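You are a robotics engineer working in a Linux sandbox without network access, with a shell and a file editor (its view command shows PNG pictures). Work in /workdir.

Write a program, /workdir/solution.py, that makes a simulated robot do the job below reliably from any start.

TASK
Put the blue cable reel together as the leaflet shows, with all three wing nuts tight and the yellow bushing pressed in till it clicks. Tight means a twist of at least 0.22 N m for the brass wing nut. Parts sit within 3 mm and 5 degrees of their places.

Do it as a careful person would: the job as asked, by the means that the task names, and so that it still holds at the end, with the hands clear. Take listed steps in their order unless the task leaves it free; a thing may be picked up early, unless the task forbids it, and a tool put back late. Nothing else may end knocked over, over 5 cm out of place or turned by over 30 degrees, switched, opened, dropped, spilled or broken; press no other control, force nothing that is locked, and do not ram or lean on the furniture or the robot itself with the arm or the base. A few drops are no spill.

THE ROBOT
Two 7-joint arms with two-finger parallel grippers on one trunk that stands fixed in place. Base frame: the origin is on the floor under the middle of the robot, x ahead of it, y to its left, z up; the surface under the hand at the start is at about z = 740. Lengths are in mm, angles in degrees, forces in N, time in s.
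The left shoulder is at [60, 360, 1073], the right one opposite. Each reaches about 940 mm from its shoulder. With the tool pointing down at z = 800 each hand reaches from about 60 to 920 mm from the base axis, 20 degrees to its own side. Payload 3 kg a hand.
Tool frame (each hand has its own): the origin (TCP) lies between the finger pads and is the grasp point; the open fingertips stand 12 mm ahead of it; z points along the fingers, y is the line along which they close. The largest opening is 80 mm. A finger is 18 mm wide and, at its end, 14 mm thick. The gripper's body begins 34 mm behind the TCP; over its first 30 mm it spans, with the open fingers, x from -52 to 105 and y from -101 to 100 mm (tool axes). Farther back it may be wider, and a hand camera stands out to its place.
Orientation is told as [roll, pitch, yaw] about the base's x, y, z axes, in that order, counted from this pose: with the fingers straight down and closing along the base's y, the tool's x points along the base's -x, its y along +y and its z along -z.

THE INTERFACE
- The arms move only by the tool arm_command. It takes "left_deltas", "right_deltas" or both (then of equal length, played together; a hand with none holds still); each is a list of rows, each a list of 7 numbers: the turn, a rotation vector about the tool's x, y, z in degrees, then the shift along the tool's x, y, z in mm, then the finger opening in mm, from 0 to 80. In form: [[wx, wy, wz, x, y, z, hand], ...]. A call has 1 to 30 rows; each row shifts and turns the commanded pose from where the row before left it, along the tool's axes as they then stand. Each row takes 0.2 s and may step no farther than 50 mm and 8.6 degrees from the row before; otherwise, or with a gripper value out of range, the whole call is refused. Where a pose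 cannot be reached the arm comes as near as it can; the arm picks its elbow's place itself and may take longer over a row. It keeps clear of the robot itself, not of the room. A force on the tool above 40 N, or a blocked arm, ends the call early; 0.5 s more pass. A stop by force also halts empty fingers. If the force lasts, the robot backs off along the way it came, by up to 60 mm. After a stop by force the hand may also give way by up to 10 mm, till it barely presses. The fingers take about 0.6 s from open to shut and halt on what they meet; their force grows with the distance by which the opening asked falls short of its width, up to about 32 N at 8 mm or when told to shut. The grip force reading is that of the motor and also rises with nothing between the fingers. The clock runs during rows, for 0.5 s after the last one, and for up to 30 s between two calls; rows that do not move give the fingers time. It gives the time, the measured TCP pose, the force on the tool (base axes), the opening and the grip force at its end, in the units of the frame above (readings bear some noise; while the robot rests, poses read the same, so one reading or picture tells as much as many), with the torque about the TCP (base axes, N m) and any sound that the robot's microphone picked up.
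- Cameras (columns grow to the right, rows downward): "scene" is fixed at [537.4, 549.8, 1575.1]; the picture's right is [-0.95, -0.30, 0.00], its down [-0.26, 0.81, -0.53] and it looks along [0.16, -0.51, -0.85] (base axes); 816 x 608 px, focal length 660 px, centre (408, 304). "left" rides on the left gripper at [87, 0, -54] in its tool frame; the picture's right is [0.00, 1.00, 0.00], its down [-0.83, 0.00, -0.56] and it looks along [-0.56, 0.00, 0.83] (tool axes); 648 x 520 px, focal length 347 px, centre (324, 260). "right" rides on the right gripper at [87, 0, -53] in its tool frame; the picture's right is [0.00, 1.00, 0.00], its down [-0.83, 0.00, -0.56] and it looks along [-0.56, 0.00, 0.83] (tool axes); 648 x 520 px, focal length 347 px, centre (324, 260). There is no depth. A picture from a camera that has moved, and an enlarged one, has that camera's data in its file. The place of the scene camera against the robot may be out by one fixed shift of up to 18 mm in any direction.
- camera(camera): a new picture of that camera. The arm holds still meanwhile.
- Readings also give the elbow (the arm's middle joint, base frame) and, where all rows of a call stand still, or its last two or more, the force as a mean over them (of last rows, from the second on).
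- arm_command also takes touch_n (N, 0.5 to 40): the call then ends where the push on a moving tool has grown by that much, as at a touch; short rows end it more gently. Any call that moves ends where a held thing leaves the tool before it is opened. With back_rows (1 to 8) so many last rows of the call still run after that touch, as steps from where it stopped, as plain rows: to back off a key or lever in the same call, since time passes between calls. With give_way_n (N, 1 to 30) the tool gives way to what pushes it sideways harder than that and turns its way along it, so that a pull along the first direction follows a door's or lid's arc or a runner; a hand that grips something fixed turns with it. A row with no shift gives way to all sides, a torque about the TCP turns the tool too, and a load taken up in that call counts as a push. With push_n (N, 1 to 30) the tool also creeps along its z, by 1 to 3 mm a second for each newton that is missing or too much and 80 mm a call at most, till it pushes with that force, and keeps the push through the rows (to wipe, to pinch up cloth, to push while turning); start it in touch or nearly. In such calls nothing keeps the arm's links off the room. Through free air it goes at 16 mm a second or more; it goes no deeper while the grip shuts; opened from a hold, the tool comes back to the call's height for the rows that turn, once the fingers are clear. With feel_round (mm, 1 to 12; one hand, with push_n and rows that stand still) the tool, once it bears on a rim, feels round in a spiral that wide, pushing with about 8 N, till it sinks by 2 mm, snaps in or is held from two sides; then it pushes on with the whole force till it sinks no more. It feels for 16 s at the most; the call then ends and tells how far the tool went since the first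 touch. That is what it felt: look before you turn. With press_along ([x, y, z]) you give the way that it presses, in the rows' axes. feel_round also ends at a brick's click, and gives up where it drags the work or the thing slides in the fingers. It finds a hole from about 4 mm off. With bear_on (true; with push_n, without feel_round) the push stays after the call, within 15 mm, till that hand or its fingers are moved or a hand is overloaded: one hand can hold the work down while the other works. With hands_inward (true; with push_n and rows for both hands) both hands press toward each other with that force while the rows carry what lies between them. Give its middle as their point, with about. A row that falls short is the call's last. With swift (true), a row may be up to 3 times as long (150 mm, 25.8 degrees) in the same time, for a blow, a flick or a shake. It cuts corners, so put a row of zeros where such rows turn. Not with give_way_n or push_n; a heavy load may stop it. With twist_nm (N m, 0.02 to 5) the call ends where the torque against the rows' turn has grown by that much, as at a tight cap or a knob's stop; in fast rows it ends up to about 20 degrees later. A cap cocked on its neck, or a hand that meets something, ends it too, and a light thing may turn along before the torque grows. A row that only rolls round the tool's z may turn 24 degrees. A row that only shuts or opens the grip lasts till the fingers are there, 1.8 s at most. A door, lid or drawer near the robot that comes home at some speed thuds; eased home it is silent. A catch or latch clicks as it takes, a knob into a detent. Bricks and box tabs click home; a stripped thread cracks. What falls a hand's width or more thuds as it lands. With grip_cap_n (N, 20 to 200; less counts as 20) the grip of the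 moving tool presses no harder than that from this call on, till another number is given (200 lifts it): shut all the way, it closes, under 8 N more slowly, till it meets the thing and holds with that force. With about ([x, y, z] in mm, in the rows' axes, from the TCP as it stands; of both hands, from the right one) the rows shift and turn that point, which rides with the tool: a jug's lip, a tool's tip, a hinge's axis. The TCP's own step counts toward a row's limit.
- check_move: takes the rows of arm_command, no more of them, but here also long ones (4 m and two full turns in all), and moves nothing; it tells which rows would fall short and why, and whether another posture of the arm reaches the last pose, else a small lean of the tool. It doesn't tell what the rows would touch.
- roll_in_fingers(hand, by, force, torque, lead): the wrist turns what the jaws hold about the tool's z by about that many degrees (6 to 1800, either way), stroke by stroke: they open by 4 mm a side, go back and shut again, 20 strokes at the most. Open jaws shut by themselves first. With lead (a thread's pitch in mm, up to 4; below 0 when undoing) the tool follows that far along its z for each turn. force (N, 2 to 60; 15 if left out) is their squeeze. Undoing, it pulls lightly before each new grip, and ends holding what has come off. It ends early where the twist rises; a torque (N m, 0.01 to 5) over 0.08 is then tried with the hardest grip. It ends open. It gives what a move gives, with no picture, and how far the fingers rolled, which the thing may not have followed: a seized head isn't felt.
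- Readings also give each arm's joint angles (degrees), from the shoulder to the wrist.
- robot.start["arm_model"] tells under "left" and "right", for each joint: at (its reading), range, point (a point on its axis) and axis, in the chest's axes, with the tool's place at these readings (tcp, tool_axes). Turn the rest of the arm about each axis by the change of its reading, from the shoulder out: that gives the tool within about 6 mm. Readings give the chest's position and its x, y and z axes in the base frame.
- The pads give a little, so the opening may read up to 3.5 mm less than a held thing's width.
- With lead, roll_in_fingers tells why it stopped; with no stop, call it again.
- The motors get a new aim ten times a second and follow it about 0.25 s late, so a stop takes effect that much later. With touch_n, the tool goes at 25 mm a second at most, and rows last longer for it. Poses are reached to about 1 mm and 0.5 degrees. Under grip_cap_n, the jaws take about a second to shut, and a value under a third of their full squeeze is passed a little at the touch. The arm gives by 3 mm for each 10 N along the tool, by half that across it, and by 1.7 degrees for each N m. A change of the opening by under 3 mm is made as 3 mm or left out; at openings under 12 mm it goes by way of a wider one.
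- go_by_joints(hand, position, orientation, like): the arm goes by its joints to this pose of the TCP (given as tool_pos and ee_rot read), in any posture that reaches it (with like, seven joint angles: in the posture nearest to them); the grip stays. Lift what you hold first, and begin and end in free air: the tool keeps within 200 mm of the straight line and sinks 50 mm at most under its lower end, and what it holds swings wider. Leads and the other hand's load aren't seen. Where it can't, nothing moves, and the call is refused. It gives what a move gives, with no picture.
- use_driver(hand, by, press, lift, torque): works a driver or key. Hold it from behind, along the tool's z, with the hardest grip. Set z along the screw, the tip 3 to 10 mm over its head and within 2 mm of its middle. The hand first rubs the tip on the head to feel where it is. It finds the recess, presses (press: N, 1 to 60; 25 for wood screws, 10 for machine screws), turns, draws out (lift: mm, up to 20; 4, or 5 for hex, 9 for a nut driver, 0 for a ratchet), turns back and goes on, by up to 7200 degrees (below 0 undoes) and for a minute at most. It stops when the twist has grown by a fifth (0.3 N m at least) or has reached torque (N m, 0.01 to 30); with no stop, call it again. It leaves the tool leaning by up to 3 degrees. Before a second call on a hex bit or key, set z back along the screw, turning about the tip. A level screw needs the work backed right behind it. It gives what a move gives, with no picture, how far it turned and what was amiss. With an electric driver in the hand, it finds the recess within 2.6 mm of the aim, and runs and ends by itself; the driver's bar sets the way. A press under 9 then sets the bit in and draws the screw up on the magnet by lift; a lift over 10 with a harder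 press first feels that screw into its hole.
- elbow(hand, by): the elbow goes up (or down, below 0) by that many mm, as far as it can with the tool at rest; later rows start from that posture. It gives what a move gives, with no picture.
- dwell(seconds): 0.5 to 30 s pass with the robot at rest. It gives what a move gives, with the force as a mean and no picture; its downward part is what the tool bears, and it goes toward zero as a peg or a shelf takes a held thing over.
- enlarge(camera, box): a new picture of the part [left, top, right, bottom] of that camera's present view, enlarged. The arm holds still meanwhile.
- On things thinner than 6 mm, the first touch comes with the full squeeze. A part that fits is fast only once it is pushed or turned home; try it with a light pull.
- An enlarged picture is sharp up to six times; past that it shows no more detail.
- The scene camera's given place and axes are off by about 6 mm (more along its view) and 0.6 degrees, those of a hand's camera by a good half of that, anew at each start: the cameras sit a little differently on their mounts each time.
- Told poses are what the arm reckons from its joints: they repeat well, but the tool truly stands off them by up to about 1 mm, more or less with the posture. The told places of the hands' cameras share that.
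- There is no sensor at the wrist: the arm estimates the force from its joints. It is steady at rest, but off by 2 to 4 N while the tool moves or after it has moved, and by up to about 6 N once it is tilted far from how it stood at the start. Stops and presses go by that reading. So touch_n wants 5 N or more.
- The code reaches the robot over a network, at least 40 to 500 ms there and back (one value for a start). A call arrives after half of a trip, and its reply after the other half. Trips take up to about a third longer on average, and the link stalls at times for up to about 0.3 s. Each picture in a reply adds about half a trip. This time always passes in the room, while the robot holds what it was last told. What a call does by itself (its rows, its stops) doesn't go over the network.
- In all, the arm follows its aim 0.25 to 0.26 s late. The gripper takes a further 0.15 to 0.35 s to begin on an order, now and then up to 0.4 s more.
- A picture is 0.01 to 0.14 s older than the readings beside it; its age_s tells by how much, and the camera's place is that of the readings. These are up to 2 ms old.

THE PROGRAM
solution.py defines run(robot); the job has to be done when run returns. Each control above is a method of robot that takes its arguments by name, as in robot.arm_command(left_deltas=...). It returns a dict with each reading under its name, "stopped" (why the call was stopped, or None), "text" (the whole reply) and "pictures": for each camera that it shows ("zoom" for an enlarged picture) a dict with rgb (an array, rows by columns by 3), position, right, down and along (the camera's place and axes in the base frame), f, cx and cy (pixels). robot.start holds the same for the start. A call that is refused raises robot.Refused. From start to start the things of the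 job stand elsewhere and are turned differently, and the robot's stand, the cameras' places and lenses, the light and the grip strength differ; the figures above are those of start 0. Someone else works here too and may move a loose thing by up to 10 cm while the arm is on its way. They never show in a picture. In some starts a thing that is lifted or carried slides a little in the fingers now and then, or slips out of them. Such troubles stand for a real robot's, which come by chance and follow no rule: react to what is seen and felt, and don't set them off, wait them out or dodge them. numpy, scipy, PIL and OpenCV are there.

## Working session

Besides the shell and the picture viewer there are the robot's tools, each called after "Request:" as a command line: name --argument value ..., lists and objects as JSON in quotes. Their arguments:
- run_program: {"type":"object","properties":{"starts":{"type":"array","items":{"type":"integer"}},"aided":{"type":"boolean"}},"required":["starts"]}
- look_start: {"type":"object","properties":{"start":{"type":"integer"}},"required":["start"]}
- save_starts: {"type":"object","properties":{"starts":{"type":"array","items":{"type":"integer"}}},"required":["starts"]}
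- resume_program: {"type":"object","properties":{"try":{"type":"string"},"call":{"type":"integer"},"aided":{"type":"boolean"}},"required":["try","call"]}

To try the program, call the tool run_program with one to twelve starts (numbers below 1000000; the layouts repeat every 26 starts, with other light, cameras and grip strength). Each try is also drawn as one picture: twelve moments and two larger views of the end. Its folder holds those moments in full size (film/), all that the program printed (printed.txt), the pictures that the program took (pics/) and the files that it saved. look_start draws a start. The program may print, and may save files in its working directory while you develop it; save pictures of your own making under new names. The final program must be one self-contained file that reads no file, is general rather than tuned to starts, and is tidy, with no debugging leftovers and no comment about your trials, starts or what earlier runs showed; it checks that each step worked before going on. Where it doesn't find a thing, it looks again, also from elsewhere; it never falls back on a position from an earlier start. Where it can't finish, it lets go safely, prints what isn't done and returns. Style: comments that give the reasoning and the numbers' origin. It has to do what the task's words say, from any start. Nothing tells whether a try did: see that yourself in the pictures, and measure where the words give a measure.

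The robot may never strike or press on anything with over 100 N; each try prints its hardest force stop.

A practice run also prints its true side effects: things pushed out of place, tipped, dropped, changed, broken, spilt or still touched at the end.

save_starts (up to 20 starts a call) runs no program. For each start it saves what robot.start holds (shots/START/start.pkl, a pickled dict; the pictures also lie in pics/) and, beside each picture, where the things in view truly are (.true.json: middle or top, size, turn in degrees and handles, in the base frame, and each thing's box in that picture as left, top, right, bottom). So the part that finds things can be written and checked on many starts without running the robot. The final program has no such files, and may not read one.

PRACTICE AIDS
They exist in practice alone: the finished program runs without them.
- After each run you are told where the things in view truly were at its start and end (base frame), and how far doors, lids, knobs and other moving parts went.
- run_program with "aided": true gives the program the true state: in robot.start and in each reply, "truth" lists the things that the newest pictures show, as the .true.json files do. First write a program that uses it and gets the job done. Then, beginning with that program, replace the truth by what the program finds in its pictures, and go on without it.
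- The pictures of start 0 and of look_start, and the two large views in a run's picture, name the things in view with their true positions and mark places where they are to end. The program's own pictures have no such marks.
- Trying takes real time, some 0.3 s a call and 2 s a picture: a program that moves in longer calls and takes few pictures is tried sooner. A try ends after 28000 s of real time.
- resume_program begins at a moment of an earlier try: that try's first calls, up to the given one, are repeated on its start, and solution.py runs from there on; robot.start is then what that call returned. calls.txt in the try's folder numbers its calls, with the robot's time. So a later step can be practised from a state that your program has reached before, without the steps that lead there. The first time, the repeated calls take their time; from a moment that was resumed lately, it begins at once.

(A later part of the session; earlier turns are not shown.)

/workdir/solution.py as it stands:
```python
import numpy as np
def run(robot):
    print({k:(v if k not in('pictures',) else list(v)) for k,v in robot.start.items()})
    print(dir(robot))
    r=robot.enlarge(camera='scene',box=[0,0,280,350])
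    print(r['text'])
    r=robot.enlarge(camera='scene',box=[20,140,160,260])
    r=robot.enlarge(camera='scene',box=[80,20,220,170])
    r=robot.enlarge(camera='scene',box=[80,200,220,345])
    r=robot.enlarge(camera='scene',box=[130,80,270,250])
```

View /workdir/runs/002_start0/pics/001_zoom.png

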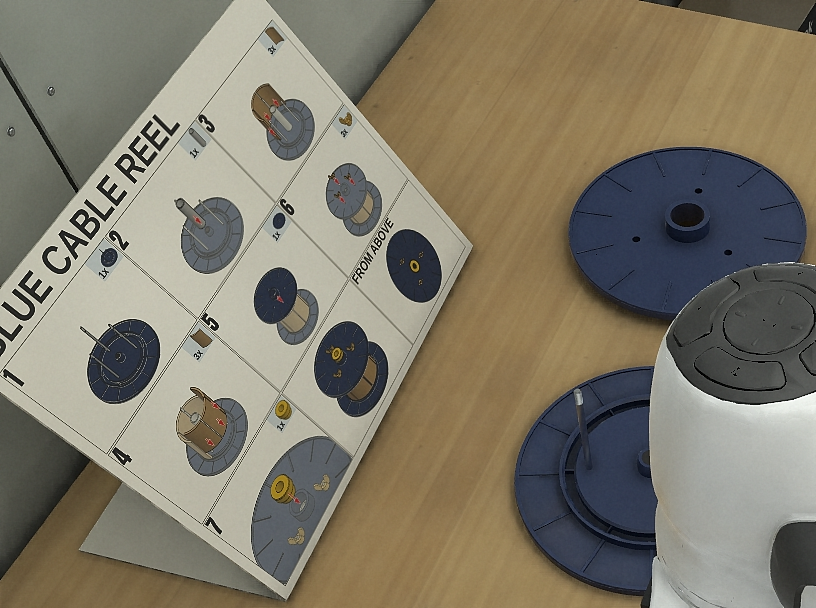

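View /workdir/runs/002_start0/pics/002_zoom.png

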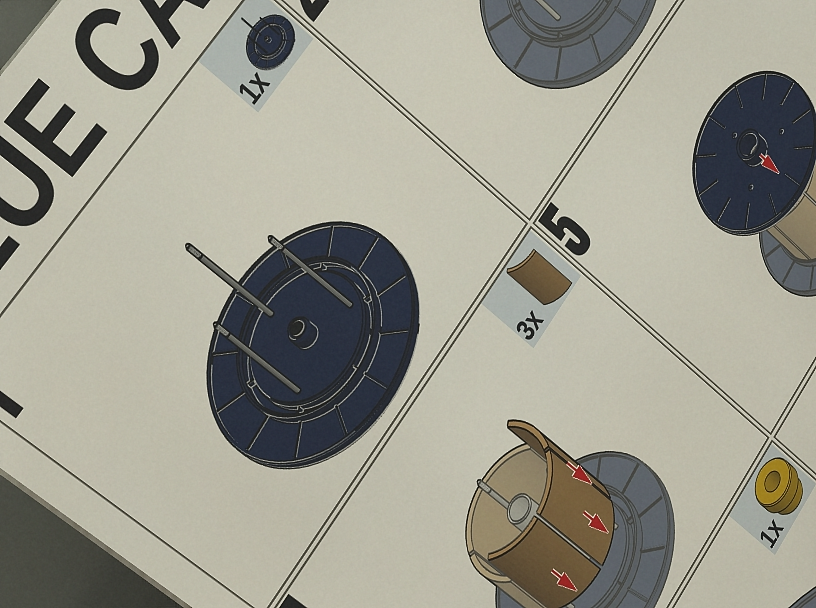

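View /workdir/runs/002_start0/pics/003_zoom.png

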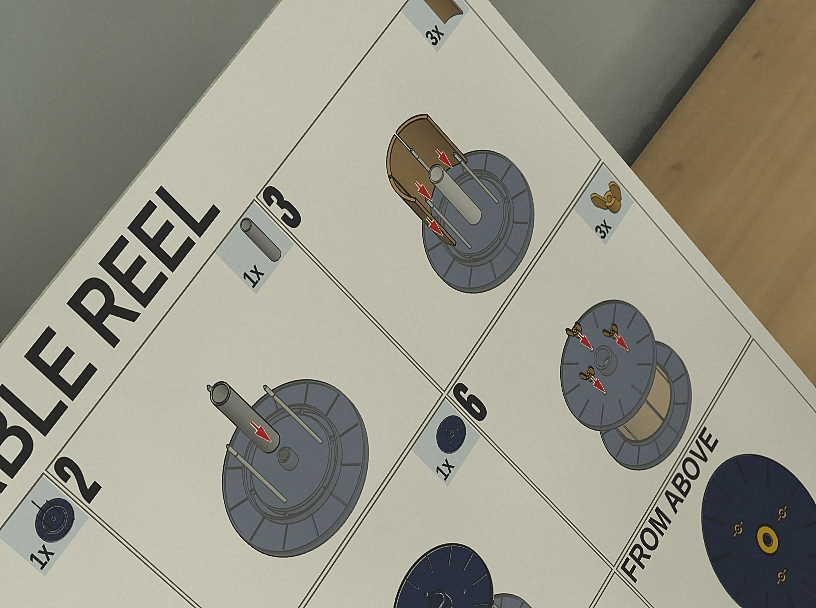

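View /workdir/runs/002_start0/pics/004_zoom.png

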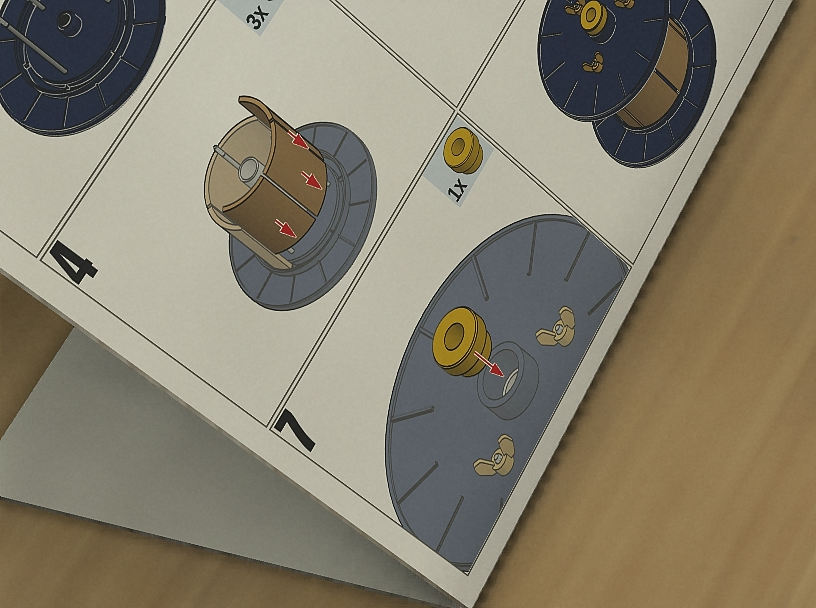

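View /workdir/runs/002_start0/pics/005_zoom.png

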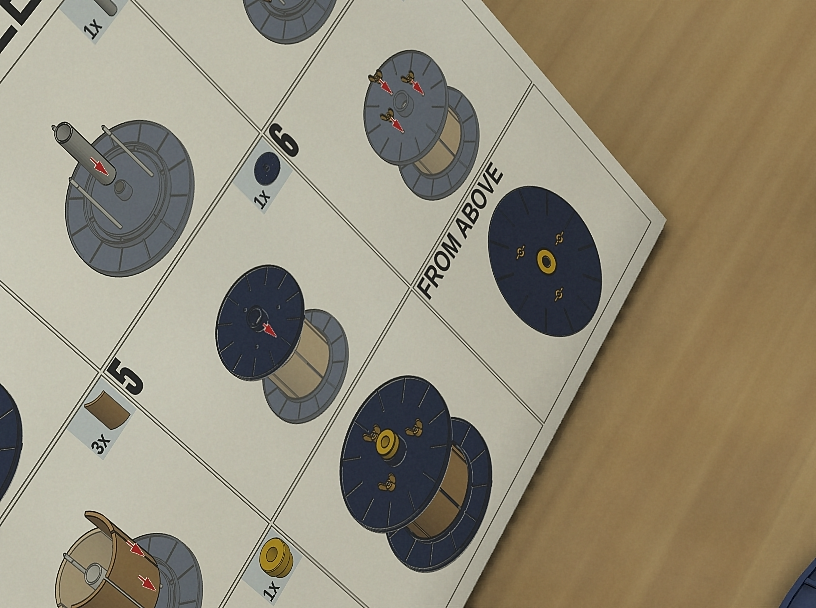

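View /workdir/runs/002_start0/film.png

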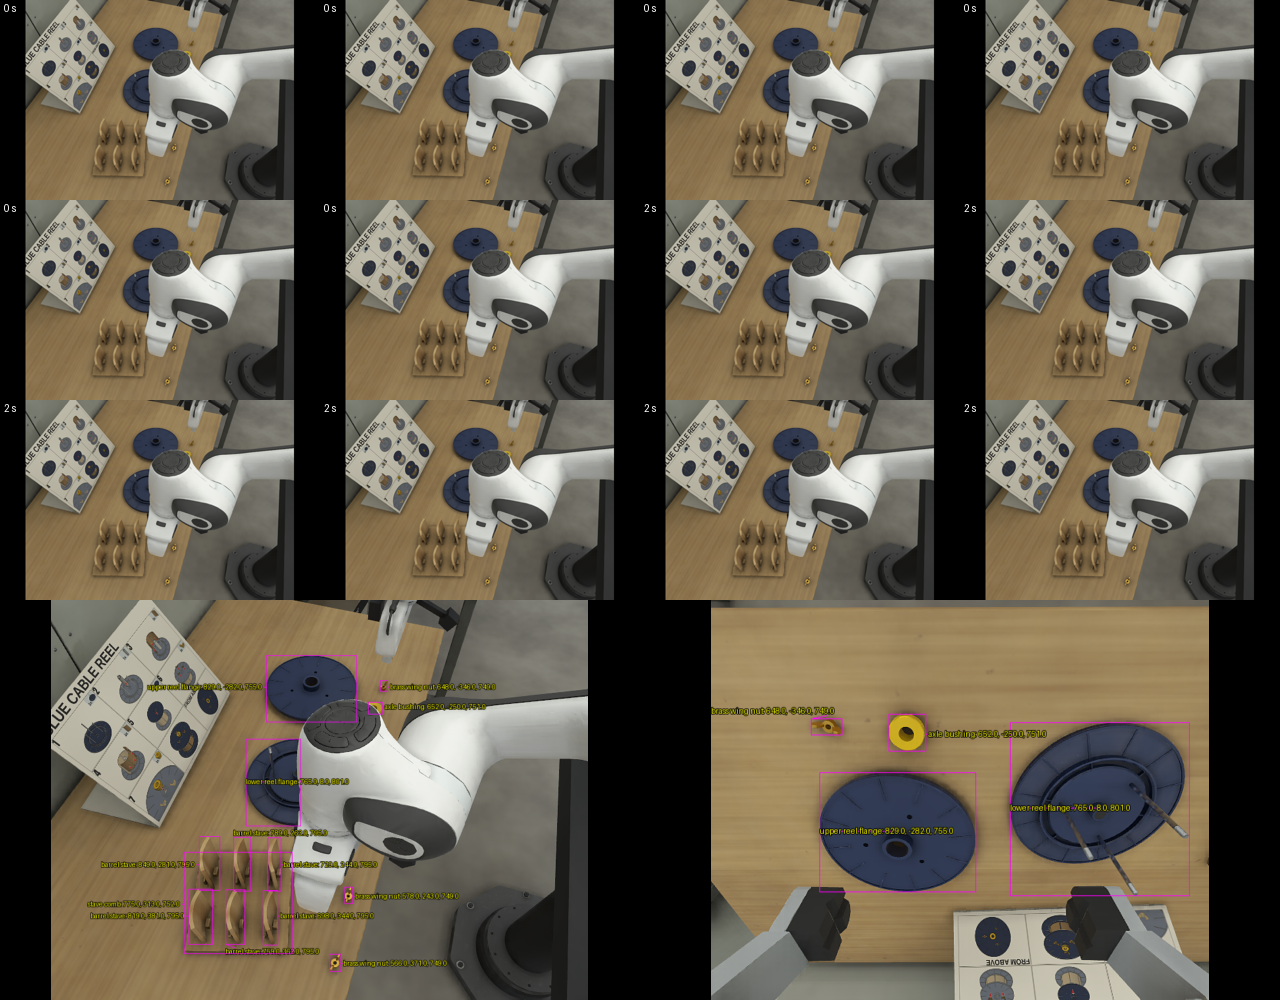

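```bash
cd /workdir; cat > lay.py <<'EOF'
import json,pickle,numpy as np,cv2
from PIL import Image
ims=[]
for s in range(13):
    d=pickle.load(open(f'shots/{s}/start.pkl','rb'))
    th={}
    for c in ('scene','left','right'):
        for t in json.load(open(f'shots/{s}/pics/000_{c}.true.json'))['things']:
            th[(t['name'],tuple(t['centre']))]=t
    print('start',s,'L',d['left_tool_pos'],d['left_ee_rot'],'R',d['right_tool_pos'],d['right_ee_rot'],'chest',d['chest position'], 'cam',d['pictures']['scene']['position'],d['pictures']['scene']['f'],d['pictures']['left']['f'],d['pictures']['right']['f'])
    for t in th.values():
        if t['name']!='barrel stave' or 0: print('   ',t['name'],t['centre'],t['size'],t['yaw'],t['foot_top_z'])
    st=[t for t in th.values() if t['name']=='barrel stave']
    print('    staves',len(st),st[0]['size'],[ (t['centre'][:2],t['yaw']) for t in st])
    ims.append(d['pictures']['scene']['rgb'])
ims=[cv2.resize(i,(544,405),interpolation=cv2.INTER_AREA) for i in ims[1:]]
Image.fromarray(np.vstack([np.hstack(ims[i*3:i*3+3]) for i in range(4)])).save('pics/lay.png')
EOF
python3 lay.py
```

```text
start 0 L [602.4, 280.1, 992.4] [0.1, 0.1, -0.1] R [623.5, -187.2, 1018.3] [0.0, -0.1, 0.0] chest [0.0, -0.0, 1072.9] cam [ 537.4  549.8 1575.1] 660.3 346.6 346.6
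    lower reel flange [765.0, 8.0, 801.0] [240.0, 240.0, 122.0] -101.0 [740.0, 862.0]
    axle tube [620.0, 215.0, 785.0] [32.0, 32.0, 91.0] -95.0 [740.0, 831.0]
    upper reel flange [829.0, -282.0, 755.0] [240.0, 240.0, 31.0] -84.0 [740.0, 771.0]
    axle bushing [652.0, -250.0, 751.0] [42.0, 42.0, 22.0] -75.0 [740.0, 762.0]
    brass wing nut [578.0, 243.0, 749.0] [34.0, 15.0, 19.0] -91.0 [740.0, 759.0]
    brass wing nut [566.0, 371.0, 749.0] [34.0, 15.0, 19.0] -105.0 [740.0, 759.0]
    brass wing nut [648.0, -346.0, 749.0] [34.0, 15.0, 19.0] -108.0 [740.0, 759.0]
    stave comb [775.0, 313.0, 752.0] [200.0, 190.0, 24.0] -73.0 [740.0, 764.0]
    staves 6 [71.0, 15.0, 95.0] [([698.0, 344.0], -73.0), ([759.0, 362.0], -73.0), ([819.0, 381.0], -73.0), ([729.0, 244.0], -73.0), ([789.0, 263.0], -73.0), ([849.0, 281.0], -73.0)]
start 1 L [458.5, 290.1, 1050.6] [-0.1, 0.0, 0.1] R [504.1, -190.9, 1001.9] [0.0, 0.0, 0.0] chest [0.1, 0.1, 1073.0] cam [ 579.6 -548.7 1585.2] 526.4 346.6 346.6
    lower reel flange [788.0, 23.0, 801.0] [240.0, 240.0, 122.0] -102.0 [740.0, 862.0]
    axle tube [585.0, 104.0, 785.0] [32.0, 32.0, 91.0] -72.0 [740.0, 831.0]
    upper reel flange [820.0, -291.0, 755.0] [240.0, 240.0, 31.0] -90.0 [740.0, 771.0]
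    axle bushing [654.0, -192.0, 751.0] [42.0, 42.0, 22.0] -116.0 [740.0, 762.0]
    brass wing nut [568.0, 273.0, 749.0] [34.0, 15.0, 19.0] -126.0 [740.0, 759.0]
    brass wing nut [590.0, 346.0, 749.0] [34.0, 15.0, 19.0] -87.0 [740.0, 759.0]
    brass wing nut [556.0, -160.0, 749.0] [34.0, 15.0, 19.0] -87.0 [740.0, 759.0]
    stave comb [785.0, 329.0, 752.0] [200.0, 190.0, 24.0] -90.0 [740.0, 764.0]
    staves 6 [71.0, 15.0, 95.0] [([720.0, 381.0], -90.0), ([783.0, 381.0], -90.0), ([846.0, 381.0], -90.0), ([720.0, 277.0], -90.0), ([783.0, 277.0], -90.0), ([846.0, 277.0], -90.0)]
start 2 L [342.8, 670.6, 985.3] [0.0, 0.0, -0.1] R [520.9, -135.5, 1054.9] [0.0, 0.0, 0.0] chest [0.1, -0.0, 1072.8] cam [ 237.6  726.3 1694. ] 835.2 346.6 346.6
    lower reel flange [725.0, 18.0, 801.0] [240.0, 240.0, 122.0] -98.0 [740.0, 862.0]
    axle tube [642.0, 225.0, 785.0] [32.0, 32.0, 91.0] -107.0 [740.0, 831.0]
    upper reel flange [824.0, -306.0, 755.0] [240.0, 240.0, 31.0] -80.0 [740.0, 771.0]
    axle bushing [600.0, -175.0, 751.0] [42.0, 42.0, 22.0] -75.0 [740.0, 762.0]
    brass wing nut [653.0, 289.0, 749.0] [34.0, 15.0, 19.0] -73.0 [740.0, 759.0]
    brass wing nut [599.0, 307.0, 749.0] [34.0, 15.0, 19.0] -105.0 [740.0, 759.0]
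    brass wing nut [644.0, -234.0, 749.0] [34.0, 15.0, 19.0] -109.0 [740.0, 759.0]
    staves 6 [71.0, 15.0, 95.0] [([733.0, 374.0], -70.0), ([792.0, 396.0], -70.0), ([851.0, 418.0], -70.0), ([770.0, 276.0], -70.0), ([829.0, 298.0], -70.0), ([888.0, 320.0], -70.0)]
start 3 L [448.8, 736.3, 986.3] [0.0, 0.0, 0.0] R [547.8, -162.3, 1065.7] [0.0, 0.0, 0.0] chest [-0.0, 0.0, 1073.0] cam [ 246.6  674.4 1739.2] 835.2 346.6 346.6
    lower reel flange [710.0, 10.0, 801.0] [240.0, 240.0, 122.0] -108.0 [740.0, 862.0]
    axle tube [601.0, 231.0, 785.0] [32.0, 32.0, 91.0] -94.0 [740.0, 831.0]
    upper reel flange [812.0, -316.0, 755.0] [240.0, 240.0, 31.0] -83.0 [740.0, 771.0]
    axle bushing [576.0, -189.0, 751.0] [42.0, 42.0, 22.0] -75.0 [740.0, 762.0]
    brass wing nut [567.0, 290.0, 749.0] [34.0, 15.0, 19.0] -72.0 [740.0, 759.0]
    brass wing nut [593.0, 365.0, 749.0] [34.0, 15.0, 19.0] -80.0 [740.0, 759.0]
    brass wing nut [610.0, -319.0, 749.0] [34.0, 15.0, 19.0] -129.0 [740.0, 759.0]
    staves 6 [71.0, 15.0, 95.0] [([732.0, 370.0], -107.0), ([793.0, 352.0], -107.0), ([853.0, 334.0], -107.0), ([702.0, 271.0], -107.0), ([762.0, 253.0], -107.0), ([823.0, 234.0], -107.0)]
start 4 L [353.5, 659.9, 1019.2] [0.0, 0.0, -0.1] R [536.9, -160.2, 1060.8] [0.0, 0.0, 0.0] chest [0.1, -0.1, 1073.2] cam [ 420.5  731.4 1744.2] 835.2 346.6 346.6
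    lower reel flange [724.0, 18.0, 801.0] [240.0, 240.0, 122.0] -106.0 [740.0, 862.0]
    axle tube [596.0, 207.0, 785.0] [32.0, 32.0, 91.0] -86.0 [740.0, 831.0]
    upper reel flange [783.0, -286.0, 755.0] [240.0, 240.0, 31.0] -89.0 [740.0, 771.0]
    axle bushing [594.0, -177.0, 751.0] [42.0, 42.0, 22.0] -65.0 [740.0, 762.0]
    brass wing nut [645.0, 218.0, 749.0] [34.0, 15.0, 19.0] -120.0 [740.0, 759.0]
    brass wing nut [638.0, 282.0, 749.0] [34.0, 15.0, 19.0] -72.0 [740.0, 759.0]
    brass wing nut [622.0, -308.0, 749.0] [34.0, 15.0, 19.0] -111.0 [740.0, 759.0]
    staves 6 [71.0, 15.0, 95.0] [([723.0, 373.0], -88.0), ([786.0, 376.0], -88.0), ([849.0, 378.0], -88.0), ([728.0, 269.0], -88.0), ([791.0, 272.0], -88.0), ([854.0, 274.0], -88.0)]
start 5 L [445.6, 739.9, 986.6] [0.0, 0.0, 0.0] R [541.4, -221.1, 985.6] [0.0, 0.0, -0.1] chest [-0.1, 0.1, 1073.1] cam [ 278.6  680.2 1746.8] 822.8 346.6 346.6
    lower reel flange [729.0, 15.0, 801.0] [240.0, 240.0, 122.0] -104.0 [740.0, 862.0]
    axle tube [597.0, 211.0, 785.0] [32.0, 32.0, 91.0] -109.0 [740.0, 831.0]
    upper reel flange [798.0, -290.0, 755.0] [240.0, 240.0, 31.0] -91.0 [740.0, 771.0]
    axle bushing [608.0, -175.0, 751.0] [42.0, 42.0, 22.0] -80.0 [740.0, 762.0]
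    brass wing nut [576.0, 270.0, 749.0] [34.0, 15.0, 19.0] -87.0 [740.0, 759.0]
    brass wing nut [570.0, 382.0, 749.0] [34.0, 15.0, 19.0] -122.0 [740.0, 759.0]
    brass wing nut [573.0, -303.0, 749.0] [34.0, 15.0, 19.0] -96.0 [740.0, 759.0]
    staves 6 [71.0, 15.0, 95.0] [([788.0, 400.0], -124.0), ([840.0, 365.0], -124.0), ([893.0, 329.0], -124.0), ([730.0, 314.0], -124.0), ([782.0, 278.0], -124.0), ([834.0, 243.0], -124.0)]
start 6 L [575.9, 283.1, 989.5] [0.0, -0.1, 0.0] R [506.4, -123.6, 1011.9] [0.0, 0.0, -0.1] chest [-0.1, 0.0, 1072.9] cam [ 529.3 -488.7 1560. ] 557.9 346.6 346.6
    lower reel flange [752.0, 43.0, 801.0] [240.0, 240.0, 122.0] -90.0 [740.0, 862.0]
    axle tube [581.0, 97.0, 785.0] [32.0, 32.0, 91.0] -104.0 [740.0, 831.0]
    upper reel flange [803.0, -218.0, 755.0] [240.0, 240.0, 31.0] -91.0 [740.0, 771.0]
    axle bushing [617.0, -122.0, 751.0] [42.0, 42.0, 22.0] -118.0 [740.0, 762.0]
    brass wing nut [660.0, 293.0, 749.0] [34.0, 15.0, 19.0] -96.0 [740.0, 759.0]
    brass wing nut [626.0, 391.0, 749.0] [34.0, 15.0, 19.0] -68.0 [740.0, 759.0]
    brass wing nut [587.0, -227.0, 749.0] [34.0, 15.0, 19.0] -60.0 [740.0, 759.0]
    stave comb [795.0, 292.0, 752.0] [200.0, 190.0, 24.0] -82.0 [740.0, 764.0]
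    staves 6 [71.0, 15.0, 95.0] [([724.0, 334.0], -82.0), ([786.0, 343.0], -82.0), ([849.0, 353.0], -82.0), ([739.0, 231.0], -82.0), ([802.0, 241.0], -82.0), ([864.0, 250.0], -82.0)]
start 7 L [349.6, 663.3, 996.4] [-0.1, 0.1, 0.1] R [640.7, -273.6, 1021.1] [0.0, 0.0, -0.1] chest [-0.2, 0.2, 1073.0] cam [ 222.1  632.6 1745.5] 835.2 346.6 346.6
    lower reel flange [747.0, 7.0, 801.0] [240.0, 240.0, 122.0] -86.0 [740.0, 862.0]
    axle tube [631.0, 178.0, 785.0] [32.0, 32.0, 91.0] -69.0 [740.0, 831.0]
    upper reel flange [789.0, -327.0, 755.0] [240.0, 240.0, 31.0] -88.0 [740.0, 771.0]
    axle bushing [617.0, -209.0, 751.0] [42.0, 42.0, 22.0] -93.0 [740.0, 762.0]
    brass wing nut [580.0, 311.0, 749.0] [34.0, 15.0, 19.0] -87.0 [740.0, 759.0]
    brass wing nut [586.0, 241.0, 749.0] [34.0, 15.0, 19.0] -75.0 [740.0, 759.0]
    brass wing nut [585.0, -272.0, 749.0] [34.0, 15.0, 19.0] -87.0 [740.0, 759.0]
    staves 6 [71.0, 15.0, 95.0] [([734.0, 346.0], -60.0), ([789.0, 377.0], -60.0), ([844.0, 408.0], -60.0), ([786.0, 255.0], -60.0), ([841.0, 287.0], -60.0), ([895.0, 318.0], -60.0)]
start 8 L [570.6, 354.0, 1049.0] [0.0, 0.1, 0.0] R [496.5, -214.0, 1003.3] [0.0, 0.0, 0.0] chest [0.1, -0.1, 1072.8] cam [ 415.9 1029.2 1542.2] 835.2 346.6 346.6
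    lower reel flange [728.0, 27.0, 801.0] [240.0, 240.0, 122.0] -81.0 [740.0, 862.0]
    axle tube [626.0, 206.0, 785.0] [32.0, 32.0, 91.0] -92.0 [740.0, 831.0]
    upper reel flange [801.0, -281.0, 755.0] [240.0, 240.0, 31.0] -80.0 [740.0, 771.0]
    axle bushing [622.0, -195.0, 751.0] [42.0, 42.0, 22.0] -105.0 [740.0, 762.0]
    brass wing nut [634.0, 291.0, 749.0] [34.0, 15.0, 19.0] -109.0 [740.0, 759.0]
    brass wing nut [632.0, 371.0, 749.0] [34.0, 15.0, 19.0] -77.0 [740.0, 759.0]
    brass wing nut [615.0, -267.0, 749.0] [34.0, 15.0, 19.0] -59.0 [740.0, 759.0]
    stave comb [781.0, 326.0, 752.0] [200.0, 190.0, 24.0] -81.0 [740.0, 764.0]
    staves 6 [71.0, 15.0, 95.0] [([710.0, 368.0], -81.0), ([772.0, 377.0], -81.0), ([835.0, 387.0], -81.0), ([726.0, 265.0], -81.0), ([788.0, 275.0], -81.0), ([850.0, 284.0], -81.0)]
start 9 L [475.2, 274.2, 1081.1] [0.0, 0.0, 0.0] R [632.6, -181.2, 1017.3] [0.0, 0.0, 0.0] chest [-0.1, 0.1, 1072.9] cam [ 145.1  871.9 2213.7] 835.2 346.6 346.6
    lower reel flange [739.0, 19.0, 801.0] [240.0, 240.0, 122.0] -79.0 [740.0, 862.0]
    axle tube [632.0, 200.0, 785.0] [32.0, 32.0, 91.0] -104.0 [740.0, 831.0]
    upper reel flange [801.0, -316.0, 755.0] [240.0, 240.0, 31.0] -70.0 [740.0, 771.0]
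    axle bushing [587.0, -186.0, 751.0] [42.0, 42.0, 22.0] -93.0 [740.0, 762.0]
    brass wing nut [570.0, 207.0, 749.0] [34.0, 15.0, 19.0] -81.0 [740.0, 759.0]
    brass wing nut [566.0, 357.0, 749.0] [34.0, 15.0, 19.0] -113.0 [740.0, 759.0]
    brass wing nut [607.0, -275.0, 749.0] [34.0, 15.0, 19.0] -119.0 [740.0, 759.0]
    staves 6 [71.0, 15.0, 95.0] [([754.0, 396.0], -110.0), ([813.0, 374.0], -110.0), ([872.0, 353.0], -110.0), ([718.0, 298.0], -110.0), ([777.0, 277.0], -110.0), ([836.0, 255.0], -110.0)]
start 10 L [634.8, 260.3, 989.4] [0.0, 0.0, 0.0] R [582.4, -288.6, 1052.0] [0.0, 0.0, 0.0] chest [0.1, 0.0, 1073.0] cam [-213.4 1542.3 2029. ] 835.2 346.6 346.6
    lower reel flange [709.0, -21.0, 801.0] [240.0, 240.0, 122.0] -89.0 [740.0, 862.0]
    axle tube [619.0, 165.0, 785.0] [32.0, 32.0, 91.0] -96.0 [740.0, 831.0]
    upper reel flange [789.0, -318.0, 755.0] [240.0, 240.0, 31.0] -93.0 [740.0, 771.0]
    axle bushing [603.0, -197.0, 751.0] [42.0, 42.0, 22.0] -90.0 [740.0, 762.0]
    brass wing nut [593.0, 293.0, 749.0] [34.0, 15.0, 19.0] -86.0 [740.0, 759.0]
    brass wing nut [654.0, 297.0, 749.0] [34.0, 15.0, 19.0] -62.0 [740.0, 759.0]
    brass wing nut [581.0, -272.0, 749.0] [34.0, 15.0, 19.0] -91.0 [740.0, 759.0]
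    stave comb [785.0, 259.0, 752.0] [200.0, 190.0, 24.0] -92.0 [740.0, 764.0]
    staves 6 [71.0, 15.0, 95.0] [([722.0, 313.0], -92.0), ([785.0, 311.0], -92.0), ([848.0, 309.0], -92.0), ([719.0, 209.0], -92.0), ([782.0, 207.0], -92.0), ([845.0, 205.0], -92.0)]
start 11 L [471.9, 272.3, 1041.9] [0.0, 0.0, 0.0] R [515.6, -198.6, 1077.2] [0.0, -0.1, 0.0] chest [-0.1, -0.3, 1073.0] cam [ 545.1 -902.1 1855.4] 719.0 346.6 346.6
    lower reel flange [751.0, 31.0, 801.0] [240.0, 240.0, 122.0] -90.0 [740.0, 862.0]
    axle tube [628.0, 188.0, 785.0] [32.0, 32.0, 91.0] -68.0 [740.0, 831.0]
    upper reel flange [806.0, -347.0, 755.0] [240.0, 240.0, 31.0] -107.0 [740.0, 771.0]
    axle bushing [576.0, -205.0, 751.0] [42.0, 42.0, 22.0] -89.0 [740.0, 762.0]
    brass wing nut [581.0, 245.0, 749.0] [34.0, 15.0, 19.0] -122.0 [740.0, 759.0]
    brass wing nut [612.0, 386.0, 749.0] [34.0, 15.0, 19.0] -89.0 [740.0, 759.0]
    brass wing nut [622.0, -289.0, 749.0] [34.0, 15.0, 19.0] -83.0 [740.0, 759.0]
    stave comb [800.0, 304.0, 752.0] [200.0, 190.0, 24.0] -76.0 [740.0, 764.0]
    staves 6 [71.0, 15.0, 95.0] [([725.0, 339.0], -76.0), ([786.0, 354.0], -76.0), ([848.0, 369.0], -76.0), ([751.0, 238.0], -76.0), ([812.0, 253.0], -76.0), ([873.0, 268.0], -76.0)]
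start 12 L [348.4, 665.4, 1053.8] [0.0, 0.0, 0.0] R [627.6, -160.5, 1084.9] [0.0, 0.0, 0.0] chest [-0.1, -0.3, 1073.0] cam [ 296.5 -657.2 1617.6] 663.0 346.6 346.6
    lower reel flange [730.0, 21.0, 801.0] [240.0, 240.0, 122.0] -103.0 [740.0, 862.0]
    axle tube [596.0, 228.0, 785.0] [32.0, 32.0, 91.0] -102.0 [740.0, 831.0]
    upper reel flange [762.0, -345.0, 755.0] [240.0, 240.0, 31.0] -91.0 [740.0, 771.0]
    axle bushing [707.0, -168.0, 751.0] [42.0, 42.0, 22.0] -87.0 [740.0, 762.0]
    brass wing nut [668.0, 198.0, 749.0] [34.0, 15.0, 19.0] -98.0 [740.0, 759.0]
    brass wing nut [568.0, 309.0, 749.0] [34.0, 15.0, 19.0] -99.0 [740.0, 759.0]
    brass wing nut [573.0, -266.0, 749.0] [34.0, 15.0, 19.0] -74.0 [740.0, 759.0]
    staves 6 [71.0, 15.0, 95.0] [([686.0, 389.0], -91.0), ([749.0, 388.0], -91.0), ([812.0, 387.0], -91.0), ([684.0, 285.0], -91.0), ([747.0, 284.0], -91.0), ([810.0, 283.0], -91.0)]
```

View /workdir/pics/lay.png

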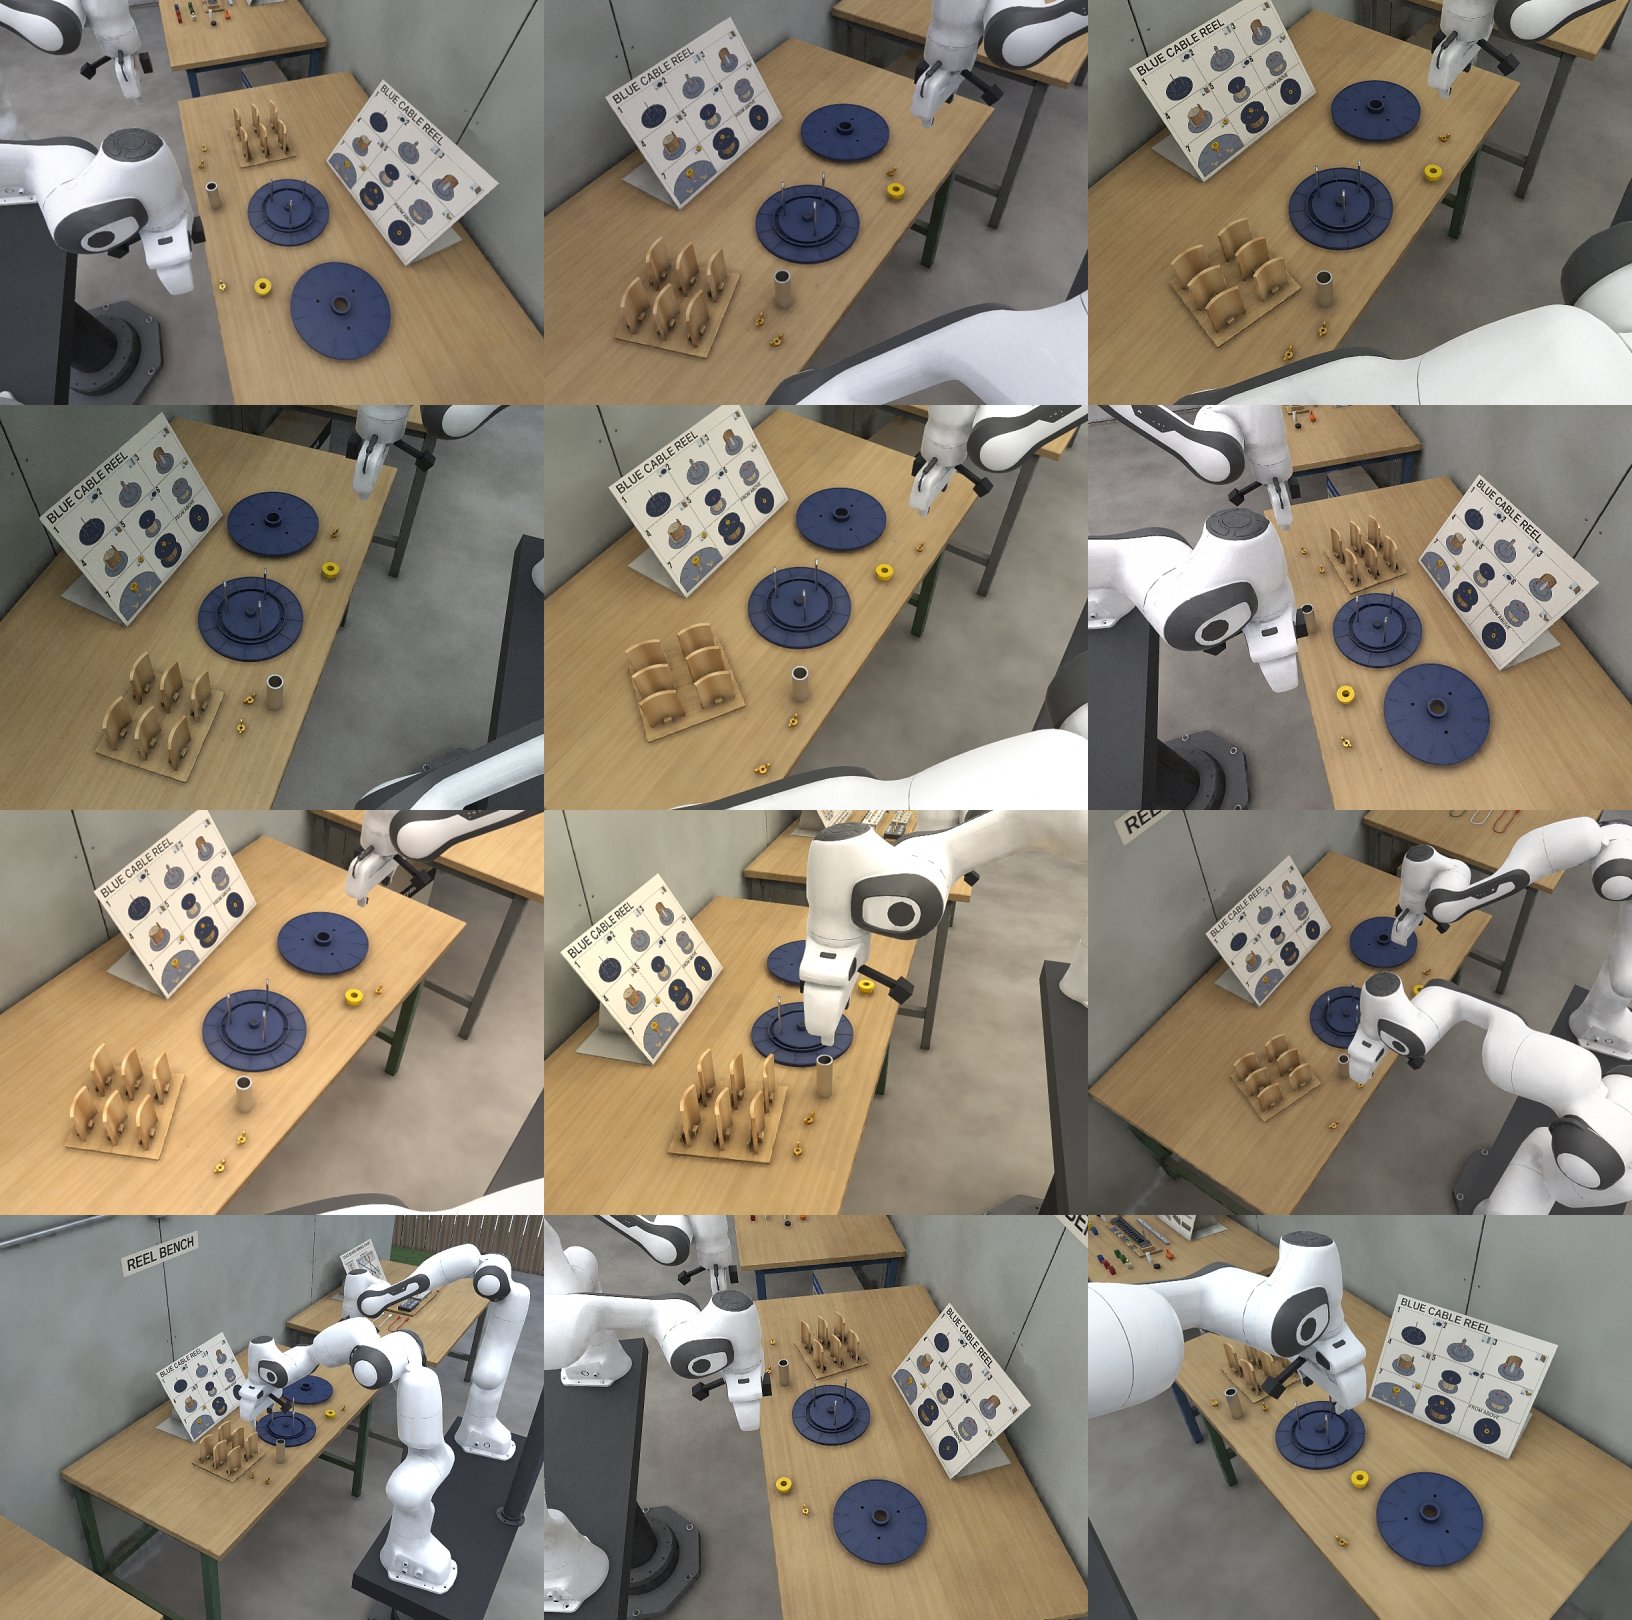

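```bash
cd /workdir; mkdir -p dev; cat > dev/base0.py <<'EOF'
import numpy as np, time
from scipy.spatial.transform import Rotation as Rot, Slerp
R0=np.diag([-1.,1.,-1.])
def rpy(r=0,p=0,y=0): return Rot.from_euler('xyz',[r,p,y],degrees=True).as_matrix()@R0
class Arm:
    def __init__(s,robot,side):
        s.robot=robot; s.side=side; s.grip=80; s.take(robot.start)
    def take(s,r):
        s.r=r; s.p=np.array(r[s.side+'_tool_pos']); s.R=rpy(*r[s.side+'_ee_rot'])
        s.f=np.array(r[s.side+'_force']); s.w=r[s.side+'_grip_width']; s.q=r[s.side+'_joint angles']
    def rows(s,p,R,grip,step=45,turn=8,p0=None,R0_=None):
        p0=s.p if p0 is None else p0; Ra=s.R if R0_ is None else R0_
        w=Rot.from_matrix(Ra.T@R).as_rotvec()
        n=max(1,int(np.ceil(max(np.linalg.norm(p-p0)/step,np.degrees(np.linalg.norm(w))/turn))))
        out=[]
        for i in range(n):
            Ri=Ra@Rot.from_rotvec(w*i/n).as_matrix()
            out.append([*map(float,np.degrees(w)/n),*map(float,Ri.T@(p-p0)/n),float(grip)])
        return out
    def go(s,p=None,R=None,grip=None,step=45,turn=8,hold=0,**kw):
        p=s.p if p is None else np.array(p,float); R=s.R if R is None else R
        if grip is not None: s.grip=grip
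        rows=s.rows(p,R,s.grip,step,turn)+[[0,0,0,0,0,0,float(s.grip)]]*hold
        for i in range(0,len(rows),30):
            t0=time.time()
            r=s.robot.arm_command(**{s.side+'_deltas':rows[i:i+30]},**kw); s.take(r)
            print(s.side,'go',np.round(p,1),'err',np.round(s.p-p,1),round(np.degrees(Rot.from_matrix(R.T@s.R).magnitude()),2),'f',s.f,'w',s.w,r[s.side+'_grasp_force'],'q',s.q,'stop',r['stopped'],list(r.get('pictures',{})),'t',r['t'],round(time.time()-t0,1))
            if r['stopped']: break
        return r
    def look(s,target,dist,R,**kw):
        cam=np.array([87,0,-54.]); al=np.array([-.56,0,.83])
        p=np.array(target)-R@(cam+al*dist)
        s.go(p,R,**kw)
        return s.robot.camera(camera=s.side)
def things(r,name): return [t for t in r['truth'] if t['name']==name]
EOF
cat dev/base0.py - > solution.py <<'EOF'
def run(robot):
    L=Arm(robot,'left'); Rr=Arm(robot,'right')
    lf=np.array(things(robot.start,'lower reel flange')[0]['centre'])
    r=Rr.go([560,-420,1000],rpy()); print(r['text'])
    # leaflet
    L.go([700,0,1000],rpy())
    L.go([800,-40,1000],rpy(0,-25,0)); r=robot.camera(camera='left'); print(r['text'])
    # lower flange from above
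    L.go([780,8,960],rpy(0,34,0))
    L.look([765,8,750],230,rpy(0,34,0))
    robot.enlarge(camera='left',box=[174,130,474,390])
    L.look([765,8,750],260,rpy(0,0,0))
    robot.enlarge(camera='left',box=[174,130,474,390])
    robot.enlarge(camera='left',box=[274,60,424,190])
    L.go([700,313,960],rpy())
    L.look([775,313,790],240,rpy(0,34,0))
    robot.enlarge(camera='left',box=[174,130,474,390])
    L.look([775,313,790],240,rpy(0,0,-90))
    robot.enlarge(camera='left',box=[174,130,474,390])
    L.go([600,371,950],rpy(0,0,0))
    L.look([566,371,750],140,rpy(0,0,0))
    robot.enlarge(camera='left',box=[264,210,384,310])
    L.go([600,371,1000],rpy(0,0,0))
    Rr.look([652,-250,750],160,rpy())
    robot.enlarge(camera='right',box=[244,200,404,330])
    Rr.look([829,-282,750],200,rpy())
    robot.enlarge(camera='right',box=[224,170,424,330])
EOF
```

```text
(no output)
```

Request:
run_program --starts '[0]' --aided true

```text
start 0: the program ran to its end; ended at 33 s after 30 calls; force stops 0; side effects: none; picture: runs/003_start0/film.png
truly, at the start (base frame, mm): lower reel flange middle [765.0, 8.0, 801.0], turned -101.0 degrees; barrel stave middle [698.0, 344.0, 795.0], turned -73.0 degrees; barrel stave middle [759.0, 362.0, 795.0], turned -73.0 degrees; barrel stave middle [819.0, 381.0, 795.0], turned -73.0 degrees; barrel stave middle [729.0, 244.0, 795.0], turned -73.0 degrees; barrel stave middle [789.0, 263.0, 795.0], turned -73.0 degrees; barrel stave middle [849.0, 281.0, 795.0], turned -73.0 degrees; axle tube middle [620.0, 215.0, 785.0], turned -95.0 degrees; upper reel flange middle [829.0, -282.0, 755.0], turned -84.0 degrees; axle bushing middle [652.0, -250.0, 751.0], turned -75.0 degrees; brass wing nut middle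 [578.0, 243.0, 749.0], turned -91.0 degrees; brass wing nut middle [566.0, 371.0, 749.0], turned -105.0 degrees; brass wing nut middle [648.0, -346.0, 749.0], turned -108.0 degrees; stave comb middle [775.0, 313.0, 752.0], turned -73.0 degrees
truly, at the end (base frame, mm): lower reel flange middle [765.0, 8.0, 801.0], turned -101.0 degrees; barrel stave middle [698.0, 344.0, 795.0], turned -73.0 degrees; barrel stave middle [759.0, 362.0, 795.0], turned -73.0 degrees; barrel stave middle [819.0, 381.0, 795.0], turned -73.0 degrees; barrel stave middle [729.0, 244.0, 795.0], turned -73.0 degrees; barrel stave middle [789.0, 263.0, 795.0], turned -73.0 degrees; barrel stave middle [849.0, 281.0, 795.0], turned -73.0 degrees; axle tube middle [620.0, 215.0, 785.0], turned -95.0 degrees; upper reel flange middle [829.0, -282.0, 755.0], turned -84.0 degrees; axle bushing middle [652.0, -250.0, 751.0], turned -75.0 degrees; brass wing nut middle [578.0, 243.0, 749.0], turned -91.0 degrees; brass wing nut middle [566.0, 371.0, 749.0], turned -105.0 degrees; brass wing nut middle [648.0, -346.0, 749.0], turned -108.0 degrees; stave comb middle [775.0, 313.0, 752.0], turned -73.0 degrees; leaflet middle [1115.0, 14.0, 873.0], turned -87.0 degrees
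 -0.6, 50.6, 8.7]
left_elbow: [171.0, 346.1, 1380.2]
right_tool_pos: [559.6, -419.2, 1000.3]
right_ee_rot: [0.1, -0.2, 0.1]
right_force: [0.2, 2.0, 0.1]
right_ft_torque: [-0.16, -0.01, 0.02]
right_grip_width: 80.1
right_grasp_force: 0.2
right_joint angles: [-1.4, -2.5, -5.4, 132.8, -0.1, 49.6, -6.8]
right_elbow: [127.8, -368.9, 1392.1]
right joints allow a turn about the tool's z of: [120.0, -200.0]
chest position: [-0.1, 0.3, 1072.9]
chest axes: [[1.0, -0.0001, 0.0001], [0.0001, 1.0, -0.0003], [-0.0001, 0.0003, 1.0]]
left go [ 700.    0. 1000.] err [-1.  -0.9 -0.5] 0.3 f [ 1.  -1.2  0.3] w 80.1 0.0 q [22.4, 38.3, 10.1, 73.6, -6.7, 68.8, 32.7] stop None [] t 4.2 1.0
left go [ 800.  -40. 1000.] err [0.4 0.9 0.9] 0.1 f [ 1.3  0.2 -1.5] w 80.1 0.1 q [28.8, 49.9, 2.4, 60.2, -18.7, 49.5, 39.6] stop None [] t 5.8 0.7
taken
left go [780.   8. 960.] err [ 16.2 -35.2  30.5] 44.5 f [0.6 0.  0.4] w 80.1 0.0 q [26.8, 66.3, 6.9, 27.9, -11.5, 76.8, 30.8] stop None [] t 7.7 0.8
left go [806.9   8.  886.9] err [-10.7 -35.3 103.8] 44.5 f [0.6 0.1 0.5] w 80.1 0.1 q [26.8, 66.2, 6.9, 28.0, -11.5, 76.7, 30.9] stop None [] t 8.6 0.5
left go [706.4   8.  911.8] err [-1.3 -0.3  0.7] 0.22 f [ 1.  -0.8 -1.2] w 80.1 0.1 q [18.9, 43.7, 13.3, 78.2, -10.9, 59.1, 34.1] stop None [] t 11.0 0.9
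left go [700. 313. 960.] err [0.  0.4 0.1] 0.14 f [ 1.7 -1.4  0. ] w 80.1 0.0 q [-4.4, 22.9, 9.4, 104.5, -4.4, 53.0, 6.8] stop None [] t 14.3 1.1
left go [816.9 313.  936.9] err [-42.9  -0.1   6.8] 12.1 f [ 0.3 -0.4 -0.3] w 80.1 0.1 q [0.6, 63.2, 7.6, 35.2, -5.0, 103.6, 5.3] stop None [] t 16.0 0.9
left go [775.  360.4 935.2] err [0.9 0.1 0.4] 0.25 f [ 1.1 -1.4 -0.4] w 80.1 0.0 q [-16.9, 39.4, 21.8, 84.1, -16.0, 59.4, -81.5] stop None [] t 19.8 1.6
left go [600. 371. 950.] err [-1.1  0.4  0.5] 0.25 f [ 0.4 -0.4  0.1] w 80.1 0.1 q [-14.7, 7.9, 13.6, 128.0, -2.5, 44.4, 0.7] stop None [] t 23.7 1.6
left go [574.6 371.  812.2] err [ 0.1 -0.7  0.7] 0.3 f [ 2.  -1.6 -0.3] w 80.1 0.1 q [-12.3, 22.2, 10.1, 133.7, -8.7, 24.8, 4.9] stop None [] t 25.2 1.0
left go [ 600.  371. 1000.] err [-0.8  0.  -0.6] 0.2 f [ 1.2 -0.5 -1.4] w 80.1 0.0 q [-13.9, 3.4, 12.9, 125.7, -1.2, 51.0, -0.3] stop None [] t 27.7 0.9
right go [ 649.4 -250.   828.8] err [-0.1 -1.3 -0.5] 0.33 f [-0.6  0.7  1.8] w 80.1 0.1 q [9.5, 29.7, 0.9, 116.1, -0.9, 34.5, 11.3] stop None [] t 29.6 1.0
right go [ 804. -282.  862.] err [-0.7 -0.3 -0.8] 0.41 f [-0.5  0.5  0.3] w 80.1 0.1 q [5.6, 50.1, 0.4, 73.5, -0.4, 56.9, 6.2] stop None [] t 31.9 0.9
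```

```bash
cd /workdir; ls runs/003_start0/pics/*.png; head -c 1800 runs/003_start0/printed.txt; cat > dev/mont.py <<'EOF'
import sys,numpy as np,cv2
from PIL import Image
out=sys.argv[1]; cols=int(sys.argv[2]); W=int(sys.argv[3]); fs=sys.argv[4:]
ims=[]
for f in fs:
    im=np.array(Image.open(f).convert('RGB')); H=int(W*520/648)
    s=min(W/im.shape[1],H/im.shape[0]); im=cv2.resize(im,None,fx=s,fy=s,interpolation=cv2.INTER_AREA if s<1 else cv2.INTER_CUBIC)
    c=np.zeros((H,W,3),np.uint8); c[:im.shape[0],:im.shape[1]]=im[:H,:W]
    cv2.putText(c,f.split('/')[-1][:-4],(4,14),0,0.5,(255,0,255),1); ims.append(c)
while len(ims)%cols: ims.append(np.zeros_like(ims[0]))
Image.fromarray(np.vstack([np.hstack(ims[i:i+cols]) for i in range(0,len(ims),cols)])).save(out)
EOF
P=runs/003_start0/pics; python3 dev/mont.py pics/m.png 3 648 $(ls $P/*.png | tail -n +4 | head -9);  python3 dev/mont.py pics/m2.png 3 648 $(ls $P/*.png | tail -n +13)
```

```text
runs/003_start0/pics/000_left.png
runs/003_start0/pics/000_right.png
runs/003_start0/pics/000_scene.png
runs/003_start0/pics/005_left.png
runs/003_start0/pics/008_left.png
runs/003_start0/pics/009_zoom.png
runs/003_start0/pics/012_left.png
runs/003_start0/pics/013_zoom.png
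runs/003_start0/pics/014_zoom.png
runs/003_start0/pics/017_left.png
runs/003_start0/pics/019_zoom.png
runs/003_start0/pics/021_left.png
runs/003_start0/pics/022_zoom.png
runs/003_start0/pics/026_left.png
runs/003_start0/pics/027_zoom.png
runs/003_start0/pics/031_right.png
runs/003_start0/pics/032_zoom.png
runs/003_start0/pics/034_right.png
runs/003_start0/pics/035_zoom.png
right go [ 560. -420. 1000.] err [-0.4  0.8  0.3] 0.25 f [0.2 2.  0.1] w 80.1 0.2 q [-1.4, -2.5, -5.4, 132.8, -0.1, 49.6, -6.8] stop None [] t 1.9 0.9
t: 1.9
left_tool_pos: [602.2, 280.2, 992.2]
left_ee_rot: [0.1, 0.1, -0.1]
left_force: [0.0, -0.8, 0.1]
left_ft_torque: [0.24, 0.0, -0.03]
left_grip_width: 80.1
left_grasp_force: 0.0
left_joint angles: [4.3, 5.4, 4.1, 124.1, -0.6, 50.6, 8.7]
left_elbow: [171.0, 346.1, 1380.2]
right_tool_pos: [559.6, -419.2, 1000.3]
right_ee_rot: [0.1, -0.2, 0.1]
right_force: [0.2, 2.0, 0.1]
right_ft_torque: [-0.16, -0.01, 0.02]
right_grip_width: 80.1
right_grasp_force: 0.2
right_joint angles: [-1.4, -2.5, -5.4, 132.8, -0.1, 49.6, -6.8]
right_elbow: [127.8, -368.9, 1392.1]
right joints allow a turn about the tool's z of: [120.0, -200.0]
chest position: [-0.1, 0.3, 1072.9]
chest axes: [[1.0, -0.0001, 0.0001], [0.0001, 1.0, -0.0003], [-0.0001, 0.0003, 1.0]]
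left go [ 700.    0. 1000.] err [-1.  -0.9 -0.5] 0.3 f [ 1.  -1.2  0.3] w 80.1 0.0 q [22.4, 38.3, 10.1, 73.6, -6.7, 68.8, 32.7] stop None [] t 4.2 1.0
left go [ 800.  -40. 1000.] err [0.4 0.9 0.9] 0.1 f [ 1.3  0.2 -1.5] w 80.1 0.1 q [28.8, 49.9, 2.4, 60.2, -18.7, 49.5, 39.6] stop None [] t 5.8 0.7
taken
left go [780.   8. 960.] err [ 16.2 -35.2  30.5] 44.5 f [0.6 0.  0.4] w 80.1 0.0 q [26.8, 66.3, 6.9, 27.9, -11.5, 76.8, 30.8] stop None [] t 7.7 0.8
left go [806.9   8.  886.9] err [-10.7 -35.3 103.8] 44.5 f [0.6 0.1 0.5] w 80.1 0.1 q [26.8, 66.2, 6.9, 28.0, -11.5, 76.7, 30.9] stop None [] t 8.6 0.5
left go [706.4   8.  911.8] err [-1.3 -0.3  0.7] 0.22 f [ 1.  -0.8 -1.2] w 80.1 0.1 q [18.9, 43.7, 13.3, 78.2, -10.9, 59.1, 34.1] stop None [] t 11.0 0.9
left go [700. 313. 960.] err [0.  0.4 0.1] 0.14 f [ 1.7 -1.4  0. ] w 80.1 0.0 q [-4.4, 22.9, 9.4, 104.5, -4.4, 53.0, 6.8] stop None [] t 14.3 
```

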